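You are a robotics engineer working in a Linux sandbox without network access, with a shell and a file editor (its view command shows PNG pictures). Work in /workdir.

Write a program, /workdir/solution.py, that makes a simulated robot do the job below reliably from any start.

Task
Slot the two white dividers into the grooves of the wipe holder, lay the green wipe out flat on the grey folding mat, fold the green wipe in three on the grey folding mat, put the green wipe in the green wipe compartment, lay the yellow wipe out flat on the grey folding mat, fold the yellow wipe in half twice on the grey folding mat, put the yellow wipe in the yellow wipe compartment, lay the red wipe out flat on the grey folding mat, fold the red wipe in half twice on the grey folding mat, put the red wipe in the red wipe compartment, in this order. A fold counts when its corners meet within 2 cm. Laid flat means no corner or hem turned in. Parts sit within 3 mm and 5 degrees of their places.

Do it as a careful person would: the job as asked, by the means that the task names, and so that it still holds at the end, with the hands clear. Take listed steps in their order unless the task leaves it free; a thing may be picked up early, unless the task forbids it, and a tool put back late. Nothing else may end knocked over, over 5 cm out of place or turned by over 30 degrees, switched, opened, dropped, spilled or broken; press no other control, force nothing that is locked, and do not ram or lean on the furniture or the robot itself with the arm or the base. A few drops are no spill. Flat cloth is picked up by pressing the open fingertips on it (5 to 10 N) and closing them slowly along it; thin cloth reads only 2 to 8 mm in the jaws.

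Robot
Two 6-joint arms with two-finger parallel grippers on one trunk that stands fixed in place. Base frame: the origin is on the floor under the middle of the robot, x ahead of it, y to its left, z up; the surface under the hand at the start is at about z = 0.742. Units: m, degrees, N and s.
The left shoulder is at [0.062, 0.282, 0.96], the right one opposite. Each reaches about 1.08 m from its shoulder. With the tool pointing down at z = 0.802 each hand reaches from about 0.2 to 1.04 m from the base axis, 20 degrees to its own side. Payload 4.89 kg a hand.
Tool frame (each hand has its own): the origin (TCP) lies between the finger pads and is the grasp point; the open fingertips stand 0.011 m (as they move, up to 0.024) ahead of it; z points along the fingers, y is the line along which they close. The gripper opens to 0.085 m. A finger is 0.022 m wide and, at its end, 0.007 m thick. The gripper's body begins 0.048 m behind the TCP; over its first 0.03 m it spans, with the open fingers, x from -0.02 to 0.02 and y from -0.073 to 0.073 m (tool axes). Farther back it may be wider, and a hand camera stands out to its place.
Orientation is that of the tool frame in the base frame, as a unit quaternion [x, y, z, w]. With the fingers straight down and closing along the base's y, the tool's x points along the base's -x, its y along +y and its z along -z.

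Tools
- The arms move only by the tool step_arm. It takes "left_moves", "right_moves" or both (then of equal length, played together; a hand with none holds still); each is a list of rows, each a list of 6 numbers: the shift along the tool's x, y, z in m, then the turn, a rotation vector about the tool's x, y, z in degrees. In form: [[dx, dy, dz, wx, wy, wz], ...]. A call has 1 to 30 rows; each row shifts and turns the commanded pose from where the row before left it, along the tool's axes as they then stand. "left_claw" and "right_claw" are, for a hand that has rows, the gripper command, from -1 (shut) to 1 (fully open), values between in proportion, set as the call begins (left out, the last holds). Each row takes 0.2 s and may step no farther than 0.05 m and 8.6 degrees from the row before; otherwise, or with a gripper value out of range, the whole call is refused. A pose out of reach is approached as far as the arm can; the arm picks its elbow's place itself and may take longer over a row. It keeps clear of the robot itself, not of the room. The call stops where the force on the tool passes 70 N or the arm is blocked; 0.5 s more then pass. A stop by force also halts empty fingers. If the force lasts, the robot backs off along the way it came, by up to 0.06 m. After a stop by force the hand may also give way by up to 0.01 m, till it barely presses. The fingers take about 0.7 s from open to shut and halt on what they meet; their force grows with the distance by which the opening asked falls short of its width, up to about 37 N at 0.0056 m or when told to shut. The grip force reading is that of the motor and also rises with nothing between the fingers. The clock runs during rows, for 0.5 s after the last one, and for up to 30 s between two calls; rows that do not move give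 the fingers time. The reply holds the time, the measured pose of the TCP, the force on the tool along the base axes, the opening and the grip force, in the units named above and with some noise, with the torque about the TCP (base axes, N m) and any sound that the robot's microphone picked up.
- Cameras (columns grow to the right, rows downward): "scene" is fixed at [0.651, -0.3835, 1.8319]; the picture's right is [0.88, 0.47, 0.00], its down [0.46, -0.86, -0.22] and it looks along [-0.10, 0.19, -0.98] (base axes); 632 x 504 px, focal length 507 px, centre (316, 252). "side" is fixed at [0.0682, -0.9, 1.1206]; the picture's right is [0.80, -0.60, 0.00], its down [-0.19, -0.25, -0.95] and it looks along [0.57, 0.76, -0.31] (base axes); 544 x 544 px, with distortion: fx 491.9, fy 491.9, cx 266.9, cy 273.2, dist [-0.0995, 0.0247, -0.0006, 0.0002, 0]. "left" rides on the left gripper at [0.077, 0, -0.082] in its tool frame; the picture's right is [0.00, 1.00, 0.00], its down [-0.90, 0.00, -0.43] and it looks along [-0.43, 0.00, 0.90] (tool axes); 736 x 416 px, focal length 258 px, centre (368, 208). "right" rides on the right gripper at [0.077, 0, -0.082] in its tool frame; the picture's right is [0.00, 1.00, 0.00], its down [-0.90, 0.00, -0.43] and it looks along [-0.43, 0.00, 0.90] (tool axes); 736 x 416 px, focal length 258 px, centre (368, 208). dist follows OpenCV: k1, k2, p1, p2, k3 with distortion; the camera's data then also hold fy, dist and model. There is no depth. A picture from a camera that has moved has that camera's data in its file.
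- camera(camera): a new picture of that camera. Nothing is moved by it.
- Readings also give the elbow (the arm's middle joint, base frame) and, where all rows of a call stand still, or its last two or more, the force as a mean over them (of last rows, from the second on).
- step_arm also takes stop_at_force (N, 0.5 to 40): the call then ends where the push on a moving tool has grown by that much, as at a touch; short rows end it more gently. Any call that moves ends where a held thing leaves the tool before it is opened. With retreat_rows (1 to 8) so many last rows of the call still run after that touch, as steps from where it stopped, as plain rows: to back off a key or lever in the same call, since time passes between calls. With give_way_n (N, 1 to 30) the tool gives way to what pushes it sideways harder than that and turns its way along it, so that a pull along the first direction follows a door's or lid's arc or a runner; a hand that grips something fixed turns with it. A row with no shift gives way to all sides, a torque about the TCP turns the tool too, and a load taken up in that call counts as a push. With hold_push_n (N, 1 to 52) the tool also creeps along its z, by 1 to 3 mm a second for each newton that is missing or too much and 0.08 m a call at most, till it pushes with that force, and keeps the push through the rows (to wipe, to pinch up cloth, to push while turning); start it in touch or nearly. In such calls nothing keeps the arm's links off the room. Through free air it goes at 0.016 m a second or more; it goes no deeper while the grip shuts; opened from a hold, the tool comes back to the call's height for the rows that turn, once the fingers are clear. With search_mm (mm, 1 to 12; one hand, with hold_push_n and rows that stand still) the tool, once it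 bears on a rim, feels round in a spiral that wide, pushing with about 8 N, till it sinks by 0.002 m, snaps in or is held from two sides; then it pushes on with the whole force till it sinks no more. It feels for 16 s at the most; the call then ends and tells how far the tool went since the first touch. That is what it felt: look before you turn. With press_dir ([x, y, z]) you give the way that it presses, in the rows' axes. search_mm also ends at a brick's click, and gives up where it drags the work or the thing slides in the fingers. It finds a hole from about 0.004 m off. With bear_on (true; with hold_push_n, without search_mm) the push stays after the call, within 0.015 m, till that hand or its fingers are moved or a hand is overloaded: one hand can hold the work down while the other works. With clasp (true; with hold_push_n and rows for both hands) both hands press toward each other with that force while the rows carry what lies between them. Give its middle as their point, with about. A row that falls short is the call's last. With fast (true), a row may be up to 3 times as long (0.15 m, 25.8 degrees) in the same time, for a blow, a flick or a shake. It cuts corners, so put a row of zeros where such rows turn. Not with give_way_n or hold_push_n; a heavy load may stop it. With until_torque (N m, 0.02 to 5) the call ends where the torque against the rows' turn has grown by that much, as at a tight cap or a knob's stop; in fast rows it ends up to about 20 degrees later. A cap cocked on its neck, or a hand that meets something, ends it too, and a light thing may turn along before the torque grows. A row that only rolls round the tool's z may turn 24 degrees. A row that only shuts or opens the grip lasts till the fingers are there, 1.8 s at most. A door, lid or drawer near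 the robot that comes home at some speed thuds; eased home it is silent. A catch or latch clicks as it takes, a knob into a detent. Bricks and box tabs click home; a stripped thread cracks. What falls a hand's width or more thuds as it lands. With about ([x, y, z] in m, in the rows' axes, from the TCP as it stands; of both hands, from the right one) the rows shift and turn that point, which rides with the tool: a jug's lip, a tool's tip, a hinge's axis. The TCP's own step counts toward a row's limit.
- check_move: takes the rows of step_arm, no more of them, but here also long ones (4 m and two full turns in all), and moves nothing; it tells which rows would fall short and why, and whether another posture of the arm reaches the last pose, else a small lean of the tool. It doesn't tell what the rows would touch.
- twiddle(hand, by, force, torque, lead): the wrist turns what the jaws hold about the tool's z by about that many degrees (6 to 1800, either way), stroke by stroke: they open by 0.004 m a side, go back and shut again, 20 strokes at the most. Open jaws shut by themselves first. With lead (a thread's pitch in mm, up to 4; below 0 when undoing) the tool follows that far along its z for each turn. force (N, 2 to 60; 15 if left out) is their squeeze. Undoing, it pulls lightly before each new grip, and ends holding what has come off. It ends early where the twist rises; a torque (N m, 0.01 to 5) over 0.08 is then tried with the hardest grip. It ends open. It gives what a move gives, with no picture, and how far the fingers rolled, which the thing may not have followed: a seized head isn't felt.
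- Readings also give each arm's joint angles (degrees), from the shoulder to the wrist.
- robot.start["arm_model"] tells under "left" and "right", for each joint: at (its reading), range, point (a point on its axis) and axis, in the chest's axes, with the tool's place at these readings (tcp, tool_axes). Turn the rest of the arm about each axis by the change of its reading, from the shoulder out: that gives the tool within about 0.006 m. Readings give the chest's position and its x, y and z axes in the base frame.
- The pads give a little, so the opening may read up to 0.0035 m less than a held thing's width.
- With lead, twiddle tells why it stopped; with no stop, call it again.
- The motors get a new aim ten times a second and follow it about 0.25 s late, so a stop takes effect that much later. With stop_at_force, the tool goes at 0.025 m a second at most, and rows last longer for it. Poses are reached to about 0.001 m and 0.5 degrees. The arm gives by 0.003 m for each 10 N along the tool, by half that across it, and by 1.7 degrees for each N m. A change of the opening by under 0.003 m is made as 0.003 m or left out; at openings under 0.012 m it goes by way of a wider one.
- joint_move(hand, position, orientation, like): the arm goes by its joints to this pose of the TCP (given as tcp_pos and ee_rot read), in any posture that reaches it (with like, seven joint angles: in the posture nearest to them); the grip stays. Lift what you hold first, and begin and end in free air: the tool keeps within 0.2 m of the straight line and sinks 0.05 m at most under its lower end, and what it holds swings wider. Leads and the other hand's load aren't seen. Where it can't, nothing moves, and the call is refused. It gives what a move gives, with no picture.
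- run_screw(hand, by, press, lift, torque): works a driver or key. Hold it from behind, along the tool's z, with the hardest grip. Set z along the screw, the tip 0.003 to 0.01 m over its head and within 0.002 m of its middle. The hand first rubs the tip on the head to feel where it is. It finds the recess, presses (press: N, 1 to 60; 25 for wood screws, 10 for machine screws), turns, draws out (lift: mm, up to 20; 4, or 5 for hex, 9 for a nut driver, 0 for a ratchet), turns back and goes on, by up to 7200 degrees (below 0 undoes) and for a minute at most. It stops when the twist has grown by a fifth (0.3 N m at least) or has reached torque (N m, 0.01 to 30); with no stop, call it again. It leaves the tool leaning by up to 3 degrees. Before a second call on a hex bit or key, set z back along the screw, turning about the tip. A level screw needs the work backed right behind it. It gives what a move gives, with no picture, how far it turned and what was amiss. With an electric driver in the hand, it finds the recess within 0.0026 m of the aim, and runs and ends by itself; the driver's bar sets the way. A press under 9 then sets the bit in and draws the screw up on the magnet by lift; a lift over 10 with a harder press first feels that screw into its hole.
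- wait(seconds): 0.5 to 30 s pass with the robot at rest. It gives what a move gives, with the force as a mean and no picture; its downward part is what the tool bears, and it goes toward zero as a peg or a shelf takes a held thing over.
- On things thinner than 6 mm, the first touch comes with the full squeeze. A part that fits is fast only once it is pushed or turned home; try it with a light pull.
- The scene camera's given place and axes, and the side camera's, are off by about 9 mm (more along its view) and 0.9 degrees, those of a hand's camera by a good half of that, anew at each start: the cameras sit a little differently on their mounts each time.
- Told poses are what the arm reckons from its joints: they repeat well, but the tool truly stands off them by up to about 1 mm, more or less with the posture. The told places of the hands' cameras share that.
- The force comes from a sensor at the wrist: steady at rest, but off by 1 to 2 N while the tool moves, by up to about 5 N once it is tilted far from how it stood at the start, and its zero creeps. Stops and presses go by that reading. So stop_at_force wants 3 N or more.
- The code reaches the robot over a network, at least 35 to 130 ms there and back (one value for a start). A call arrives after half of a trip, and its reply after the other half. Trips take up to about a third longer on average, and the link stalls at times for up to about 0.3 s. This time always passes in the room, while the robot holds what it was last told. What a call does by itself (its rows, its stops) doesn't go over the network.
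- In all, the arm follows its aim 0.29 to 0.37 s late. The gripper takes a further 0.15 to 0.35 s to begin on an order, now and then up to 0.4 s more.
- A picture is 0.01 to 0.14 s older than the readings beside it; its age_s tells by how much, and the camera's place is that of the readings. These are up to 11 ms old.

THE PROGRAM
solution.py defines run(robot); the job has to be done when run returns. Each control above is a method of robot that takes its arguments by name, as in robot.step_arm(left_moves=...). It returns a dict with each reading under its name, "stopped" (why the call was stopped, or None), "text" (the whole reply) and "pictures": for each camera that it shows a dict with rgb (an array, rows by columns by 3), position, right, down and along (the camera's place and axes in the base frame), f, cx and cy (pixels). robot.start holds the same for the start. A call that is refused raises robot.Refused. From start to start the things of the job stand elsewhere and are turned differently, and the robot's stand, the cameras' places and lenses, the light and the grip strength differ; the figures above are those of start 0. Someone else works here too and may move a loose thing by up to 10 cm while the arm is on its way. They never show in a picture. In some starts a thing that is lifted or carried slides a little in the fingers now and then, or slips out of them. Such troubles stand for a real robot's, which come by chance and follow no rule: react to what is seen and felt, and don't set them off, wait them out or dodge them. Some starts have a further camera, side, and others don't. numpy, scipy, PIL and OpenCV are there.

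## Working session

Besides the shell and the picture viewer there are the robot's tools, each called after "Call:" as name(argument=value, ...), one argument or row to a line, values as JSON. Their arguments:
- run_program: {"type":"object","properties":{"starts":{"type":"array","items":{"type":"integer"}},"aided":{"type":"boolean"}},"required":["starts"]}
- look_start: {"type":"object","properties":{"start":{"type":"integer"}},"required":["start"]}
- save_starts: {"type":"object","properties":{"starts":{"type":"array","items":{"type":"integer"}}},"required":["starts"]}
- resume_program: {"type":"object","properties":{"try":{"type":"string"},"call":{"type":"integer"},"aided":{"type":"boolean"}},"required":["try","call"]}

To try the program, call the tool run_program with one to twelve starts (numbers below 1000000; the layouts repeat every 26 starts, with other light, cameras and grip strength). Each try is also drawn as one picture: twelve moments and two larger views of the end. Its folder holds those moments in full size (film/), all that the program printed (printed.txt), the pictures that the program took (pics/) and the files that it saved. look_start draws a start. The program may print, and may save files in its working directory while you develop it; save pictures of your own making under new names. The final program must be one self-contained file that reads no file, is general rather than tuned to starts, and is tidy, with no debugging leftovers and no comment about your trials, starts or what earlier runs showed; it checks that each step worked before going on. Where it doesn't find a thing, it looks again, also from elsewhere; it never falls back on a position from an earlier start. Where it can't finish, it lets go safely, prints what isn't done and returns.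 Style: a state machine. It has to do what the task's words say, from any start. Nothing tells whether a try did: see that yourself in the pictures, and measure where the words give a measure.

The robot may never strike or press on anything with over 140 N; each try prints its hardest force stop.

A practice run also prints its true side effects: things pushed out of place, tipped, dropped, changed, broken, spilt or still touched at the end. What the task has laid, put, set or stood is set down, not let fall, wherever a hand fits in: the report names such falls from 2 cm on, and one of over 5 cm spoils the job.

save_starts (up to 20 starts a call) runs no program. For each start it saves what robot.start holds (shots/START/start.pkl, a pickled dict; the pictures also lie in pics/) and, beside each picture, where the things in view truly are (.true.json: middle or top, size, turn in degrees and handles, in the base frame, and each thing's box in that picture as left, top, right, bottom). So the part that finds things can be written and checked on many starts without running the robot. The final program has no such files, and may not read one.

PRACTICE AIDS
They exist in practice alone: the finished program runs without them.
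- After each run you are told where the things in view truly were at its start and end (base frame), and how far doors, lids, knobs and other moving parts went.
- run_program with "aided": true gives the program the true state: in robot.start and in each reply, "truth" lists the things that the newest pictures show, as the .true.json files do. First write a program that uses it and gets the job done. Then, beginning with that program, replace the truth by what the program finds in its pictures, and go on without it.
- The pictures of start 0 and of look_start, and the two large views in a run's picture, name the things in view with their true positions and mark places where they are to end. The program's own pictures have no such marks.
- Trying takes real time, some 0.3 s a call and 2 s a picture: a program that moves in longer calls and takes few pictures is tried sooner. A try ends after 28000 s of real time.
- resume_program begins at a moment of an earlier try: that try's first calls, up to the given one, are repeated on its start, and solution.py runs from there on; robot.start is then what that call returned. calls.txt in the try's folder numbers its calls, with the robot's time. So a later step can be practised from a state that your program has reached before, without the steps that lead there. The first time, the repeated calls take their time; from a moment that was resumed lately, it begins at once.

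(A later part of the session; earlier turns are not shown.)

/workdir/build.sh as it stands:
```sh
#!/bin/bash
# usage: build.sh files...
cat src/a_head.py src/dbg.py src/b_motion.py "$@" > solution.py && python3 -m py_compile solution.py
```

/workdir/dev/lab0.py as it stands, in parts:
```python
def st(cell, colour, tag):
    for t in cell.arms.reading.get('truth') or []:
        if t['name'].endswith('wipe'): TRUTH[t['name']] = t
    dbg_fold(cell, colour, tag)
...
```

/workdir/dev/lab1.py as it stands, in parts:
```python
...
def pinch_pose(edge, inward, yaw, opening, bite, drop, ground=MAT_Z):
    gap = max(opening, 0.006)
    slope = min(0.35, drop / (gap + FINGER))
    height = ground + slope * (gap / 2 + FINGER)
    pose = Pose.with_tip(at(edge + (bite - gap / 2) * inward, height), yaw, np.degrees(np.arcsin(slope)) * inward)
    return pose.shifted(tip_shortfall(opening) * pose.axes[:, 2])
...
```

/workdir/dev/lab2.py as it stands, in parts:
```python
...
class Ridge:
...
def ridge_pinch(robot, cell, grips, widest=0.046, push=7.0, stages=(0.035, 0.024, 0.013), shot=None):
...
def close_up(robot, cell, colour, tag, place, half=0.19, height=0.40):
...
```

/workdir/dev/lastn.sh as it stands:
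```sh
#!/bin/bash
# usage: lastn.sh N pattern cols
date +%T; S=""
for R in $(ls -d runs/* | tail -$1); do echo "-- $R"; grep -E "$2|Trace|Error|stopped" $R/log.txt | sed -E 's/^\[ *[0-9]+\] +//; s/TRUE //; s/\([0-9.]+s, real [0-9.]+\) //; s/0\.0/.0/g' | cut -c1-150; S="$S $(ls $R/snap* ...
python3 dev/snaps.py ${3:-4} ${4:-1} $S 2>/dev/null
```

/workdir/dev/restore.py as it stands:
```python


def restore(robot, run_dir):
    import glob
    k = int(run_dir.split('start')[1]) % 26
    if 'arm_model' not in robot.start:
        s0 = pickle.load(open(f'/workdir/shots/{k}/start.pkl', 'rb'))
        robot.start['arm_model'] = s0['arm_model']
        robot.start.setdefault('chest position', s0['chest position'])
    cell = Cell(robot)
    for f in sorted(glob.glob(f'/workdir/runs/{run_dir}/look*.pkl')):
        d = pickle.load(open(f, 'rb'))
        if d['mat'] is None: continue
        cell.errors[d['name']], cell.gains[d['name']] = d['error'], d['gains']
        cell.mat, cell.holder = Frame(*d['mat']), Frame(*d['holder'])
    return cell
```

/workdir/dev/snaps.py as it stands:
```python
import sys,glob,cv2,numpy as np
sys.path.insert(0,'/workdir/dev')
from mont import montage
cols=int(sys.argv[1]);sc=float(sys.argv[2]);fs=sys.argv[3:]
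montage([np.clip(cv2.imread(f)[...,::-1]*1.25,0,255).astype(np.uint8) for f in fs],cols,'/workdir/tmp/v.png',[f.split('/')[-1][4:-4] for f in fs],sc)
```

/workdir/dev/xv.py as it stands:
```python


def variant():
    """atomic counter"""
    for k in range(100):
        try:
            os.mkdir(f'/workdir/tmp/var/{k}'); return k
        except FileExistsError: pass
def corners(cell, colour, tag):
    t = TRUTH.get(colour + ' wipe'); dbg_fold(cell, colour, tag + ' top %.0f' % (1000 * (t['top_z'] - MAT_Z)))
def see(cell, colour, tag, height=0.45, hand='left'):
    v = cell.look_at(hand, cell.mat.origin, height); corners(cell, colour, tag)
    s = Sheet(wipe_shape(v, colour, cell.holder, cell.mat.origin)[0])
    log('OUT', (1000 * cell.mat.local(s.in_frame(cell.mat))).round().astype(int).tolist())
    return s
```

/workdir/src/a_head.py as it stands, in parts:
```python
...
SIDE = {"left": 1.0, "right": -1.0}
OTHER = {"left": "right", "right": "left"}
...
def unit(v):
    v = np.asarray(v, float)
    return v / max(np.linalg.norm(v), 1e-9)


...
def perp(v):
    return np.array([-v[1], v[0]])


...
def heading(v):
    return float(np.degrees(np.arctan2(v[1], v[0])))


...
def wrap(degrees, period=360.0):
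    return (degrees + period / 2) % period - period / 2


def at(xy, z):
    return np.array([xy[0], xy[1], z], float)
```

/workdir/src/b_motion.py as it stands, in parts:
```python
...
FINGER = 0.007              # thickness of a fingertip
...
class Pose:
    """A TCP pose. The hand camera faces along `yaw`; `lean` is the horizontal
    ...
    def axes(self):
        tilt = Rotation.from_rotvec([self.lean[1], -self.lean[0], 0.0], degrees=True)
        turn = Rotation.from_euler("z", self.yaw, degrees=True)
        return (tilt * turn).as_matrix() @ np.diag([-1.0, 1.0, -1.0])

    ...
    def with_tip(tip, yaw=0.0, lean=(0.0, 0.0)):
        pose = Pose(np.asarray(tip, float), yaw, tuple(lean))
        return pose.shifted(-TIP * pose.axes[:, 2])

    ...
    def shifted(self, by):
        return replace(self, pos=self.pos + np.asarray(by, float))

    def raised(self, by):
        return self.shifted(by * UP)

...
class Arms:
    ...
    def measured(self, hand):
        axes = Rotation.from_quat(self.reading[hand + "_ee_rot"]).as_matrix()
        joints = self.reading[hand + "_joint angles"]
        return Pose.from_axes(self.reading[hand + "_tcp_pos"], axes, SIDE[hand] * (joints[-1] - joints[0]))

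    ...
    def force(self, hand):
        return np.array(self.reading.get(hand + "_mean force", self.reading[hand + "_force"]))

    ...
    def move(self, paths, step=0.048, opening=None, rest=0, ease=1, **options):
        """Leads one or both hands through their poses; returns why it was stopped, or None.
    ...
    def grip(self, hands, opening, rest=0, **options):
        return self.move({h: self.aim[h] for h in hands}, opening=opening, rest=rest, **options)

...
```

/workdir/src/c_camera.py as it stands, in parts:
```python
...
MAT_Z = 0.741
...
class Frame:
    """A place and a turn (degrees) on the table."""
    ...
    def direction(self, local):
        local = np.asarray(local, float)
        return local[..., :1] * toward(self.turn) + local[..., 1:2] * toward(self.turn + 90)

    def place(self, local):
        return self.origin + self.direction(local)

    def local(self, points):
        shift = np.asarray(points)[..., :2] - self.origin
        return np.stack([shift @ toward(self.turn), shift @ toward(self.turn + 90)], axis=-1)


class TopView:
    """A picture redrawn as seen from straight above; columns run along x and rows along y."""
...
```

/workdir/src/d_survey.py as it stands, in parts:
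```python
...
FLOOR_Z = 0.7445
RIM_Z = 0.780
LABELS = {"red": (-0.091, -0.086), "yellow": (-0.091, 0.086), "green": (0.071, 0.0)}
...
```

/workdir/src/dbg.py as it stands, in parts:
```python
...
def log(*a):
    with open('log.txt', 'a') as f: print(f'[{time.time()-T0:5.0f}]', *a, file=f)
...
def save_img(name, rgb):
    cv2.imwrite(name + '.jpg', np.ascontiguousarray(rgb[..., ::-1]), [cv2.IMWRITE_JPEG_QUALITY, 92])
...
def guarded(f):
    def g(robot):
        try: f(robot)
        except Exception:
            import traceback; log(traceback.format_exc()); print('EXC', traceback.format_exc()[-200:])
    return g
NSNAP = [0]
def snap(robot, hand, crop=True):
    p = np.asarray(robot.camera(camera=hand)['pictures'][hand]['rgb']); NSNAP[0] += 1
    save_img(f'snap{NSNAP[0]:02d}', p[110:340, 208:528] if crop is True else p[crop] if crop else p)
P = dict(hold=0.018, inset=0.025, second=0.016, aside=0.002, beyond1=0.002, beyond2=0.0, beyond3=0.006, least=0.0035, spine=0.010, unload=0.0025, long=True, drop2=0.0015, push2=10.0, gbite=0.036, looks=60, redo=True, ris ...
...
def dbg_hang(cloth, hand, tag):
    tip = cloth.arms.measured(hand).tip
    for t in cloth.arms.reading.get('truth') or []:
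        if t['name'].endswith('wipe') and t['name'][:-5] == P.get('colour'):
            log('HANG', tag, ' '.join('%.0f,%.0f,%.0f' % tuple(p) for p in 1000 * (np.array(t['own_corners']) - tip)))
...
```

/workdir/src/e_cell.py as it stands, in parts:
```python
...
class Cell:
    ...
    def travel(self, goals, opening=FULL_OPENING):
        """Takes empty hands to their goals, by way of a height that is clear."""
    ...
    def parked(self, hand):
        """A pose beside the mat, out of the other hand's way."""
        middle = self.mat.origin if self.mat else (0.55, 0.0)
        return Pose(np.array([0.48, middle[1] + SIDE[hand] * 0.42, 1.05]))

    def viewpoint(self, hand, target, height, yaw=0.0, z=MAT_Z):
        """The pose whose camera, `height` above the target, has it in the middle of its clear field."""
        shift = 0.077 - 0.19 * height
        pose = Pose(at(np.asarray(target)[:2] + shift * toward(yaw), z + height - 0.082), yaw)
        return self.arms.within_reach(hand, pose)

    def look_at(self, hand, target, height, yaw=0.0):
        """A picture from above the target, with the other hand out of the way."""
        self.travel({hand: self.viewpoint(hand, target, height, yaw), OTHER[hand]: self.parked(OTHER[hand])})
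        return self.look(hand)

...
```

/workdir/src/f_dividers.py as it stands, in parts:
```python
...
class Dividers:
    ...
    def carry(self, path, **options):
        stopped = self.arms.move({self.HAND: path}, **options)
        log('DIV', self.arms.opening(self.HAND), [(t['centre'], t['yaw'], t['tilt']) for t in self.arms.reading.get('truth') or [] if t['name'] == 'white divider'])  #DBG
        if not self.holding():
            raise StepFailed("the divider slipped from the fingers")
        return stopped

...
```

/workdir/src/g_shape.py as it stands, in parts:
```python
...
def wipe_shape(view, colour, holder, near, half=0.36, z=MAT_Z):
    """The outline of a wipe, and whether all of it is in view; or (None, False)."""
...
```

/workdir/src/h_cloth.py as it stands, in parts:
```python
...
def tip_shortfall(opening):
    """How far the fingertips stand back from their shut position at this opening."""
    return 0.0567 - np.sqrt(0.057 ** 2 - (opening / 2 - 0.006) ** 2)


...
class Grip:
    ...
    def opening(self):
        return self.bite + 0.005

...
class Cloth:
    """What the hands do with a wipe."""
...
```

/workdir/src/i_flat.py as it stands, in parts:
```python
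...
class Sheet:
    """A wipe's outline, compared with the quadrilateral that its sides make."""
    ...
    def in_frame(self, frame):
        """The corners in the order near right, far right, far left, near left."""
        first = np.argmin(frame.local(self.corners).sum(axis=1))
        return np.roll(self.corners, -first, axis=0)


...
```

```bash
cd /workdir; cat dev/mont.py; dev/lastn.sh 2 'TRUE|PINCH|HANG|OUT' 5 1.5
```

```text
import sys,glob,pickle,numpy as np,cv2
from PIL import Image
def montage(ims,cols,out,labels=None,scale=1.0):
    H=max(i.shape[0] for i in ims);W=max(i.shape[1] for i in ims)
    rows=(len(ims)+cols-1)//cols
    M=np.zeros((rows*H,cols*W,3),np.uint8)
    for k,i in enumerate(ims):
        i=np.ascontiguousarray(i).copy()
        if labels: cv2.putText(i,str(labels[k]),(4,16),0,0.55,(255,255,255),2)
        M[k//cols*H:k//cols*H+i.shape[0],k%cols*W:k%cols*W+i.shape[1]]=i
    if scale!=1: M=cv2.resize(M,None,fx=scale,fy=scale,interpolation=cv2.INTER_AREA if scale<1 else cv2.INTER_CUBIC)
    Image.fromarray(M).save(out)
if __name__=='__main__':
    cols=int(sys.argv[1]);sc=float(sys.argv[2]);fs=sys.argv[3:]
    ims=[pickle.load(open(f,'rb'))['pic']['rgb'] if f.endswith('pkl') else np.array(Image.open(f).convert('RGB')) for f in fs]
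    montage(ims,cols,'/workdir/tmp/v.png',[f.split('/')[-1][:-4] for f in fs],sc)
22:07:24
-- runs/074_start22
half top 14 r 0.51 -142,-76,7 134,-82,9 132,-83,7 -144,-76,4 max2d 2 3d 4
OUT [[-144, -79], [140, -88], [140, 53], [-142, 61]]
dragged r 0.51 -140,-76,6 132,-82,8 132,-83,6 -143,-76,4 max2d 3 3d 4
PINCH [('l', .0036), ('r', .004)] {'l': np.float64(-1.7), 'r': np.float64(-0.5)}
pinched r 0.45 -128,-74,4 102,-93,8 101,-97,5 -129,-75,2 max2d 4 3d 5
HANG high -13,-9,-120 12,-8,-119 5,-18,-117 -9,-4,-129
laid r 0.26 -77,-64,12 -68,-70,1 -68,-72,3 -79,-63,10 max2d 14 3d 16
quarter top 20 r 0.27 -76,-64,15 -63,-71,2 -66,-73,3 -78,-63,10 max2d 17 3d 20
OUT [[-79, -75], [67, -71], [69, 70], [-78, 77]]
-- runs/075_start22
half top 14 r 0.51 -142,-76,7 134,-82,9 132,-83,7 -144,-76,4 max2d 2 3d 4
OUT [[-144, -79], [140, -88], [140, 53], [-142, 61]]
dragged r 0.51 -140,-76,6 132,-82,8 132,-83,6 -144,-76,4 max2d 4 3d 4
PINCH [('l', .0), ('r', .0048)] {'l': np.float64(0.8), 'r': np.float64(-0.2)}
pinched r 0.48 -130,-83,5 107,-106,7 105,-107,6 -133,-82,3 max2d 3 3d 4
Traceback (most recent call last):
```

View /workdir/tmp/v.png

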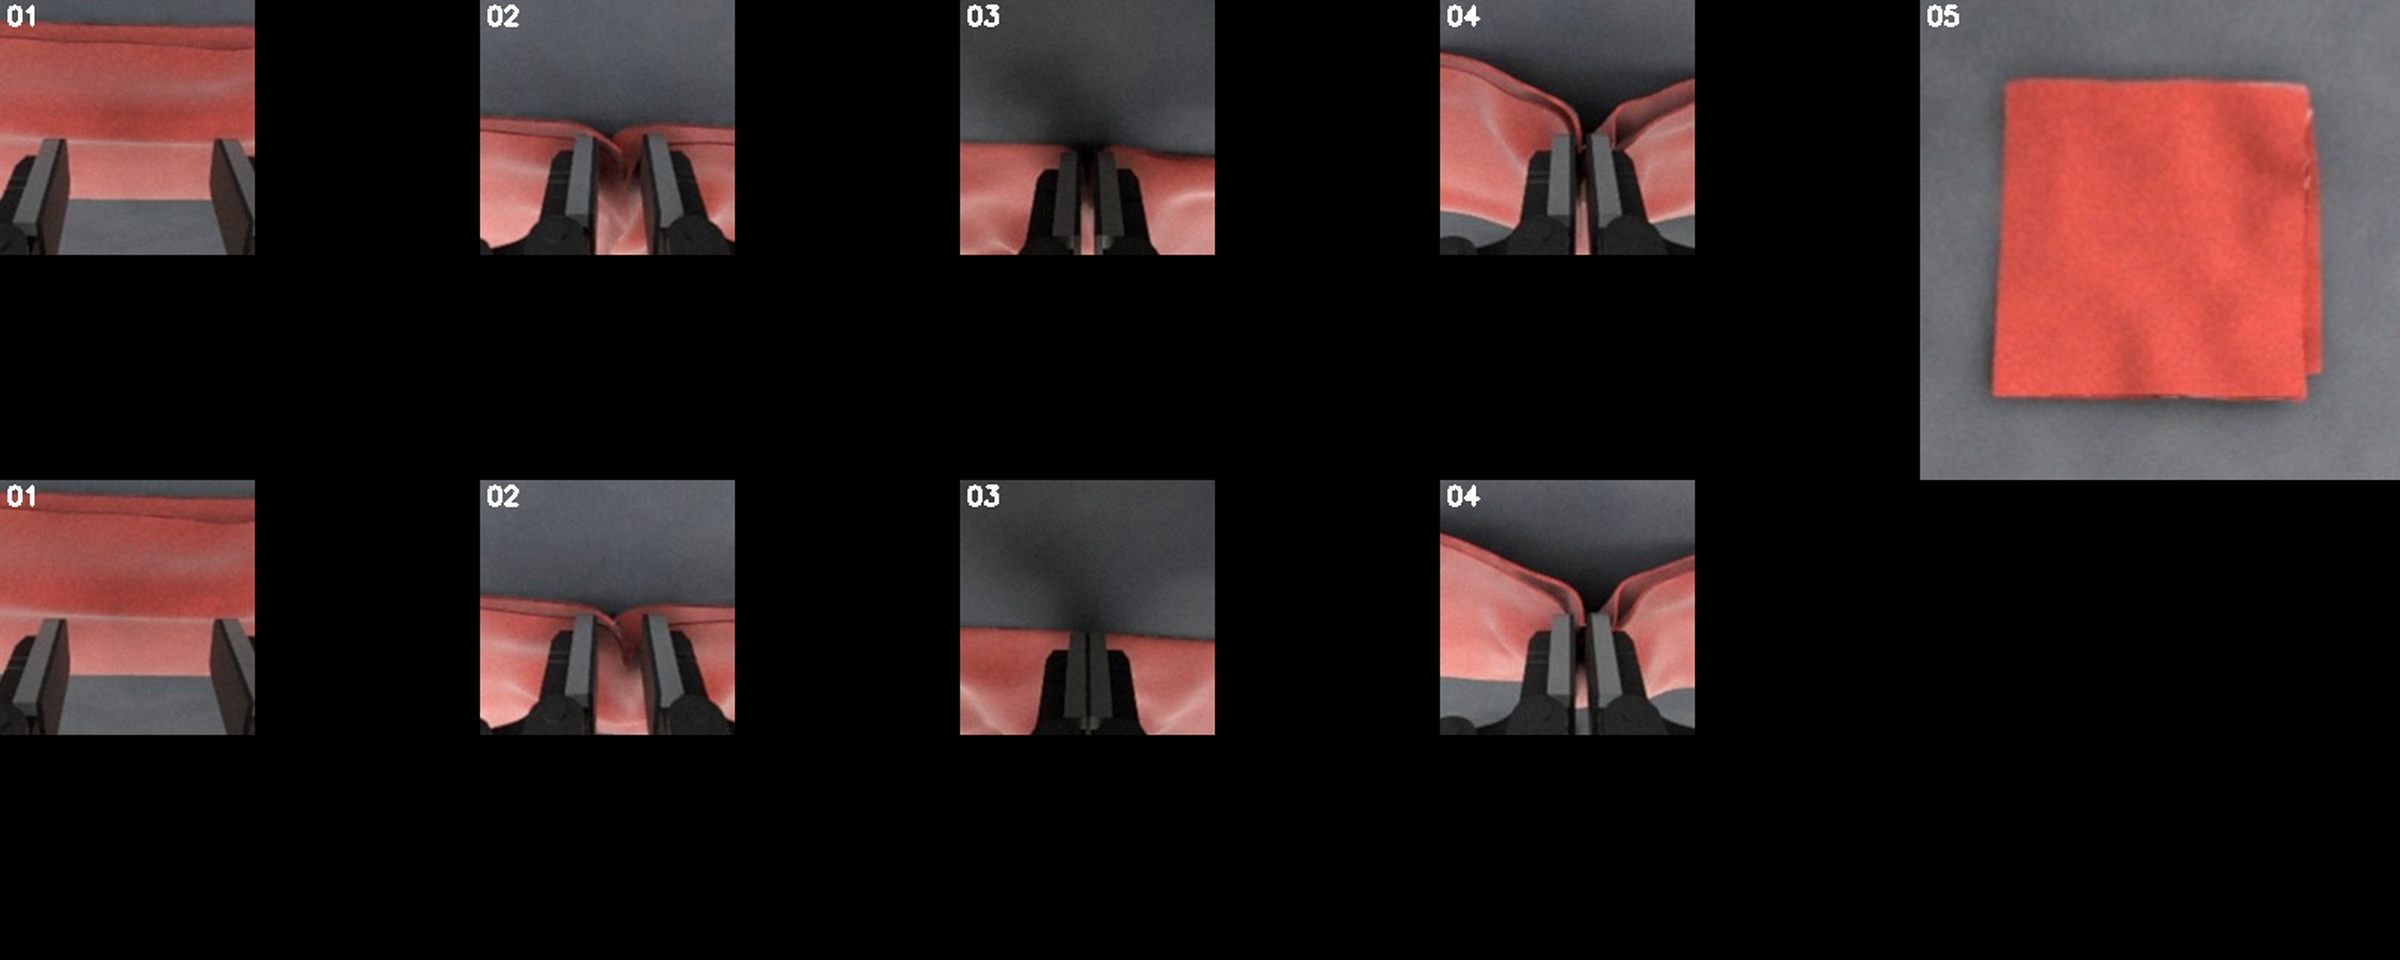

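```bash
cd /workdir; tail -1 runs/074_start22/calls.txt; cat >> dev/lab2.py <<'E'
def scoop_pose(nose, inward, depth, opening, lean, ground=MAT_Z, clear=0.0005):
    """The lower pad's edge is `depth` inside the nose."""
    a = np.radians(lean); gap = max(opening, 0.004)
    across = at(np.cos(a) * inward, np.sin(a))
    tip = at(nose + depth * inward, ground + clear + FINGER * np.sin(a)) + gap / 2 * across
    pose = Pose.with_tip(tip, wrap(heading(inward) - 90, 360), lean * inward)
    return pose.shifted(tip_shortfall(opening) * pose.axes[:, 2])
def scoop(robot, cell, hand, nose, inward, depth=0.010, lean=35, shots=True):
    arms = cell.arms; crop = (slice(150, 320), slice(283, 453)); o = 0.028
    p = scoop_pose(nose, inward, -0.008, o, lean)
    cell.travel({hand: p.raised(0.05), OTHER[hand]: cell.parked(OTHER[hand])}, opening=o)
    arms.move({hand: p}, step=0.02)
    if shots: snap(robot, hand, crop)
    arms.move({hand: scoop_pose(nose, inward, depth, o, lean)}, step=0.006)
    if shots: snap(robot, hand, crop)
    for o in (0.018, 0.0):
        arms.move({hand: scoop_pose(nose, inward, depth, o, lean)}, opening=o, rest=2)
    if shots: snap(robot, hand, crop)
    log('PINCH', arms.opening(hand), arms.force(hand))
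E
cat > dev/e32.py <<'E'
def run(robot):
    cell = restore(robot, '025_start22'); arms = cell.arms; cloth = Cloth(cell); colour = P['colour'] = 'red'; mat = cell.mat
    v = variant(); crop = (slice(150, 320), slice(283, 453))
    view = cell.look_at('right', mat.place((0.06, 0.0)), 0.26); corners(cell, colour, 'start')
    s = Sheet(wipe_shape(view, colour, cell.holder, mat.origin)[0]); nr, fr, fl, nl = s.in_frame(mat)
    log('OUT', (1000 * mat.local(s.in_frame(mat))).round().astype(int).tolist())
    inward = perp(unit(fl - fr)); nose = (fl + fr) / 2
    scoop(robot, cell, 'right', nose, inward)
    st(cell, colour, 'pinched')
    here = arms.aim['right']; place = Frame(cell.holder.place(LABELS[colour]), cell.holder.turn)
    yaw = here.yaw + wrap(place.turn - heading(-inward))
    def pose(x, z): return Pose.with_tip(at(place.place((x, 0)), z), yaw)
    cloth.carry({'right': [Pose.with_tip(at(here.tip[:2] + 0.02 * inward, MAT_Z + 0.06), here.yaw, 15 * inward), Pose.with_tip(at(here.tip[:2] + 0.07 * inward, RIM_Z + 0.16), here.yaw), pose(-0.13, RIM_Z + 0.16)]}, step=0.035, ease=3)
    dbg_hang(cloth, 'right', 'high %.4f' % arms.opening('right'))
    cloth.carry({'right': [pose(-0.13, RIM_Z + 0.09), pose(-0.06, RIM_Z + 0.08), pose(0.01, RIM_Z + 0.035), pose(0.056, FLOOR_Z + 0.008)]}, step=0.022, ease=2)
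    dbg_hang(cloth, 'right', 'laid'); st(cell, colour, 'laid')
    arms.grip(['right'], 0.02, rest=1)
    arms.move({'right': arms.aim['right'].raised(0.08)}, step=0.02)
    st(cell, colour, 'stowed')
    cell.travel({'right': cell.viewpoint('right', place.origin, 0.30)}); snap(robot, 'right', (slice(85, 255), slice(283, 453)))
run = guarded(run)
E
rm -rf tmp/var; mkdir -p tmp/var; ./build.sh src/[c-j]_*.py dev/restore.py dev/xv.py dev/lab0.py dev/lab1.py dev/lab2.py dev/e32.py
```

```text
107 179.9 s camera
```

Call:
resume_program(
  try="074_start22",
  call=107,
  aided=true,
)

```text
start 22: the program ran to its end; ended at 206 s after 16 calls; force stops 0; side effects: none; picture: runs/076_start22/film.png
truly, at the start (base frame, m): white divider middle [0.701, -0.365, 0.78], turned -90.0 degrees; white divider middle [0.745, -0.365, 0.78], turned -90.0 degrees; green wipe middle [0.773, 0.044, 0.754], its own corners [[0.785, 0.085, 0.741], [0.719, 0.136, 0.751], [0.746, -0.054, 0.741], [0.843, -0.058, 0.743]], 34% lying open; grey folding mat top [0.488, -0.005, 0.741], turned -90.0 degrees; green wipe compartment top [0.594, -0.373, 0.744], turned -90.0 degrees; yellow wipe middle [0.43, 0.308, 0.756], its own corners [[0.41, 0.272, 0.741], [0.478, 0.209, 0.756], [0.455, 0.411, 0.741], [0.35, 0.363, 0.742]], 28% lying open; yellow wipe compartment top [0.432, -0.287, 0.744], turned -90.0 degrees; red wipe middle [0.723, 0.383, 0.755], its own corners [[0.694, 0.367, 0.741], [0.645, 0.306, 0.748], [0.828, 0.4, 0.741], [0.799, 0.49, 0.742]], 35% lying open; red wipe compartment top [0.432, -0.459, 0.744], turned -90.0 degrees
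truly, at the end (base frame, m): white divider middle [0.701, -0.365, 0.78], turned -90.0 degrees; white divider middle [0.745, -0.365, 0.78], turned -90.0 degrees; green wipe middle [0.773, 0.044, 0.754], its own corners [[0.785, 0.085, 0.741], [0.719, 0.136, 0.751], [0.746, -0.054, 0.741], [0.843, -0.058, 0.743]], 34% lying open; grey folding mat top [0.488, -0.005, 0.741], turned -90.0 degrees; green wipe compartment top [0.594, -0.373, 0.744], turned -90.0 degrees; yellow wipe middle [0.43, 0.308, 0.756], its own corners [[0.41, 0.272, 0.741], [0.478, 0.209, 0.756], [0.455, 0.411, 0.741], [0.35, 0.363, 0.742]], 28% lying open; yellow wipe compartment top [0.432, -0.287, 0.744], turned -90.0 degrees; red wipe middle [0.431, -0.461, 0.748], its own corners [[0.364, -0.526, 0.757], [0.372, -0.526, 0.746], [0.364, -0.524, 0.746], [0.362, -0.525, 0.755]], 25% lying open; red wipe compartment top [0.432, -0.459, 0.744], turned -90.0 degrees
```

```bash
cd /workdir; dev/lastn.sh 1 'TRUE|PINCH|HANG|OUT' 4 1.8
```

```text
22:12:56
-- runs/076_start22
start top 20 r 0.27 -76,-64,15 -63,-71,2 -66,-73,3 -78,-63,10 max2d 17 3d 20
OUT [[-50, -75], [61, -70], [65, 71], [-50, 76]]
PINCH .0044 [-4.    0.37  2.04]
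pinched r 0.26 -74,-65,13 -63,-71,2 -66,-73,3 -77,-63,11 max2d 16 3d 18
HANG high .0040 -9,-68,-124 19,-60,-125 14,-63,-130 3,-64,-130
HANG laid -125,-67,2 -116,-67,-9 -124,-65,-9 -126,-66,0
laid r 0.24 -125,-521,16 -116,-521,5 -124,-519,5 -126,-520,14 max2d 10 3d 14
stowed r 0.25 -124,-521,16 -116,-521,5 -124,-519,5 -126,-520,14 max2d 10 3d 14
```

View /workdir/tmp/v.png

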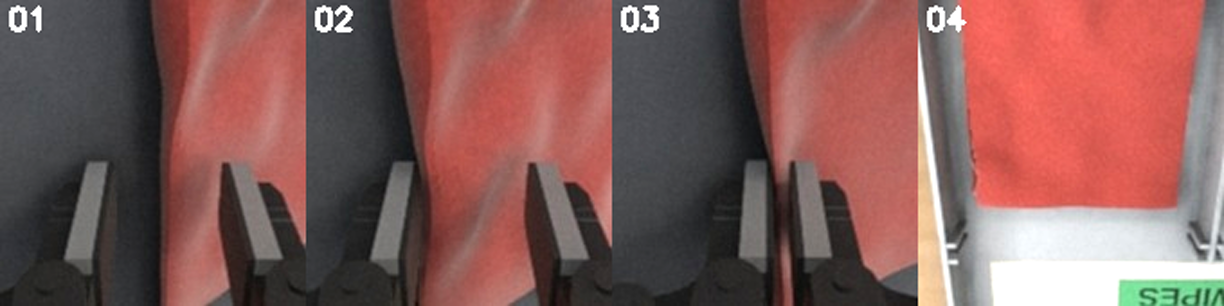

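```bash
cd /workdir; cat >> dev/lab2.py <<'E'
def end_pinch(robot, cell, hand, edge, inward, bite, drop, push, shots=True):
    arms = cell.arms; crop = (slice(150, 320), slice(283, 453))
    f = lambda o: pinch_pose(edge, inward, wrap(heading(inward) - 90), o, bite, drop)
    o = bite + 0.006; pose = f(o)
    cell.travel({hand: pose.raised(0.045), OTHER[hand]: cell.parked(OTHER[hand])}, opening=o)
    arms.move({hand: pose.raised(0.005)}, step=0.022)
    arms.grip([hand], None, rest=3, hold_push_n=push)
    out = []
    if shots: snap(robot, hand, crop)
    for opening in (bite - 0.004, 0.022, 0.014):
        lift = arms.aim[hand].pos[2] - pose.pos[2]
        out.append('%.1f/T%.2f' % (1000 * (arms.measured(hand).pos[2] - pose.pos[2]), np.array(arms.reading[hand + '_torque'])[:2] @ perp(inward)))
        pose = f(opening)
        arms.move({hand: pose.raised(lift)}, opening=opening, rest=1, hold_push_n=push)
    if shots: snap(robot, hand, crop)
    arms.move({hand: arms.measured(hand).raised(0.001)})
    arms.grip([hand], 0.0)
    log('PINCH', arms.opening(hand), out)
def tow(robot, cell, cloth, colour):
    arms = cell.arms; place = Frame(cell.holder.place(LABELS['green']), cell.holder.turn); here = arms.aim['right']
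    off = place.local(here.tip[:2]); log('PINCH from', off)
    def pose(y, z): return Pose.with_tip(at(place.place((P.get('towx', 0.0), y)), z), place.turn)
    cloth.carry({'right': [Pose.with_tip(at(here.tip[:2], MAT_Z + 0.04), here.yaw), pose(0.19, RIM_Z + 0.055)]}, step=0.025, ease=2)
    st(cell, colour, 'lifted'); snap(robot, 'right', (slice(150, 320), slice(283, 453)))
    cloth.carry({'right': [pose(0.0, RIM_Z + 0.05), pose(-0.06, RIM_Z + 0.01), pose(-0.105, FLOOR_Z + 0.008)]}, step=0.025, ease=2)
    st(cell, colour, 'laid')
    arms.grip(['right'], 0.04)
    h = arms.aim['right']; level = h.raised(FLOOR_Z + 0.0065 - tip_shortfall(0.04) - h.tip[2]); way = place.direction((0, -1))
    arms.move({'right': [level, level.shifted(at(0.028 * way, 0)), level.shifted(at(0.028 * way, 0.07))]}, step=0.014)
    st(cell, colour, 'stowed')
    v = cell.look_at('right', place.origin, 0.34); NSNAP[0] += 1
    im = TopView(v, place.origin, 0.18, z=FLOOR_Z, cell=0.18 / 160).rgb
    save_img('snap%02d' % NSNAP[0], np.ascontiguousarray(np.rot90(np.clip(im, 0, 255).astype(np.uint8).transpose(1, 0, 2), 2))[75:245])
E
cat > dev/e33.py <<'E'
def run(robot):
    cell = restore(robot, '025_start22'); arms = cell.arms; cloth = Cloth(cell); colour = P['colour'] = 'red'; mat = cell.mat
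    v = variant()
    s = see(cell, colour, 'flat'); nr, fr, fl, nl = s.in_frame(mat); c = 0.277 / 16
    ends = {'left': (nl, unit(fl - nl)), 'right': (nr, unit(fr - nr))}
    grips = {h: Ridge(p + 5 * c * w - SIDE[h] * 0.004 * perp(w), -SIDE[h] * perp(w), heading(-SIDE[h] * perp(w))) for h, (p, w) in ends.items()}
    ridge_pinch(robot, cell, grips)
    st(cell, colour, 'pinched')
    way = unit(fl + fr - nl - nr); here = dict(arms.aim)
    def poses(*places): return {h: [Pose.with_tip(at(p.tip[:2] + x * way, MAT_Z + z), p.yaw, -l * way) for x, z, l in places] for h, p in here.items()}
    cloth.carry(poses((0.03, 0.045, 0), (0.075, 0.088, 0), (0.10, 0.086, 10), (0.135, 0.045, 30), (9 * c, 0.009, 45)), step=0.018, ease=2)
    st(cell, colour, 'laid')
    arms.move({h: arms.aim[h].raised(0.005) for h in grips}, opening=0.016, rest=1)
    arms.move({h: [arms.aim[h].shifted(at(a * way, u)) for a, u in ((0.025, 0.012), (0.035, 0.06))] for h in grips}, step=0.015)
    s = close_up(robot, cell, colour, 'third', mat.place((0.07, 0)), 0.16); nr, fr, fl, nl = s.in_frame(mat)
    end_pinch(robot, cell, 'right', (nr + fr) / 2, perp(unit(fr - nr)), 0.037, 0.002, 15)
    st(cell, colour, 'pinched')
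    tow(robot, cell, cloth, colour)
run = guarded(run)
E
rm -rf tmp/var; mkdir -p tmp/var; ./build.sh src/[c-j]_*.py dev/restore.py dev/xv.py dev/lab0.py dev/lab1.py dev/lab2.py dev/e33.py
```

```text
(no output)
```

Call:
resume_program(
  try="025_start22",
  call=61,
  aided=true,
)

```text
start 22: the program ran to its end; ended at 160 s after 33 calls; force stops 0; side effects: none; picture: runs/077_start22/film.png
truly, at the start (base frame, m): white divider middle [0.701, -0.365, 0.78], turned -90.0 degrees; white divider middle [0.745, -0.365, 0.78], turned -90.0 degrees; green wipe middle [0.773, 0.044, 0.754], its own corners [[0.785, 0.085, 0.741], [0.719, 0.136, 0.751], [0.746, -0.054, 0.741], [0.843, -0.058, 0.743]], 34% lying open; grey folding mat top [0.488, -0.005, 0.741], turned -90.0 degrees; green wipe compartment top [0.594, -0.373, 0.744], turned -90.0 degrees; yellow wipe middle [0.43, 0.308, 0.756], its own corners [[0.41, 0.272, 0.741], [0.478, 0.209, 0.756], [0.455, 0.411, 0.741], [0.35, 0.363, 0.742]], 28% lying open; yellow wipe compartment top [0.432, -0.287, 0.744], turned -90.0 degrees; red wipe middle [0.723, 0.383, 0.755], its own corners [[0.694, 0.367, 0.741], [0.645, 0.306, 0.748], [0.828, 0.4, 0.741], [0.799, 0.49, 0.742]], 35% lying open; red wipe compartment top [0.432, -0.459, 0.744], turned -90.0 degrees
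truly, at the end (base frame, m): white divider middle [0.701, -0.365, 0.78], turned -90.0 degrees; white divider middle [0.745, -0.365, 0.78], turned -90.0 degrees; green wipe middle [0.773, 0.044, 0.754], its own corners [[0.785, 0.085, 0.741], [0.719, 0.136, 0.751], [0.746, -0.054, 0.741], [0.843, -0.058, 0.743]], 34% lying open; grey folding mat top [0.488, -0.005, 0.741], turned -90.0 degrees; green wipe compartment top [0.594, -0.373, 0.744], turned -90.0 degrees; yellow wipe middle [0.43, 0.308, 0.756], its own corners [[0.41, 0.272, 0.741], [0.478, 0.209, 0.756], [0.455, 0.411, 0.741], [0.35, 0.363, 0.742]], 28% lying open; yellow wipe compartment top [0.432, -0.287, 0.744], turned -90.0 degrees; red wipe middle [0.591, -0.364, 0.748], its own corners [[0.545, -0.499, 0.761], [0.642, -0.499, 0.746], [0.647, -0.226, 0.746], [0.564, -0.227, 0.761]], 37% lying open; red wipe compartment top [0.432, -0.459, 0.744], turned -90.0 degrees
```

```bash
cd /workdir; dev/lastn.sh 1 'TRUE|PINCH|HANG|OUT' 3 1.2
```

```text
22:23:40
-- runs/077_start22
flat top 13 r 0.98 -145,-118,1 131,-121,4 129,151,7 -139,158,5 
OUT [[-150, -116], [131, -125], [135, 154], [-143, 158]]
PINCH [('l', .0023), ('r', .0032)] {'l': np.float64(-0.3), 'r': np.float64(0.2)}
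pinched r 0.89 -130,-120,1 118,-119,5 117,156,7 -124,157,6 
laid r 0.35 25,-121,16 119,-120,5 118,157,1 35,154,17 
third top 20 r 0.35 24,-121,16 119,-120,4 118,156,3 35,154,17 
OUT [[21, -126], [119, -122], [122, 155], [26, 163]]
PINCH .008 ['0.1/T0.10', '0.4/T.03', '0.8/T-0.10']
pinched r 0.33 35,-100,37 116,-106,4 118,156,3 35,154,17 
PINCH from [-.0364  0.2738]
lifted r 0.3 65,-183,121 154,-188,91 127,49,3 46,34,17 
laid r 0.34 66,-474,45 150,-484,11 159,-221,5 76,-222,20 
stowed r 0.37 57,-494,20 154,-494,5 159,-221,5 76,-222,20 
```

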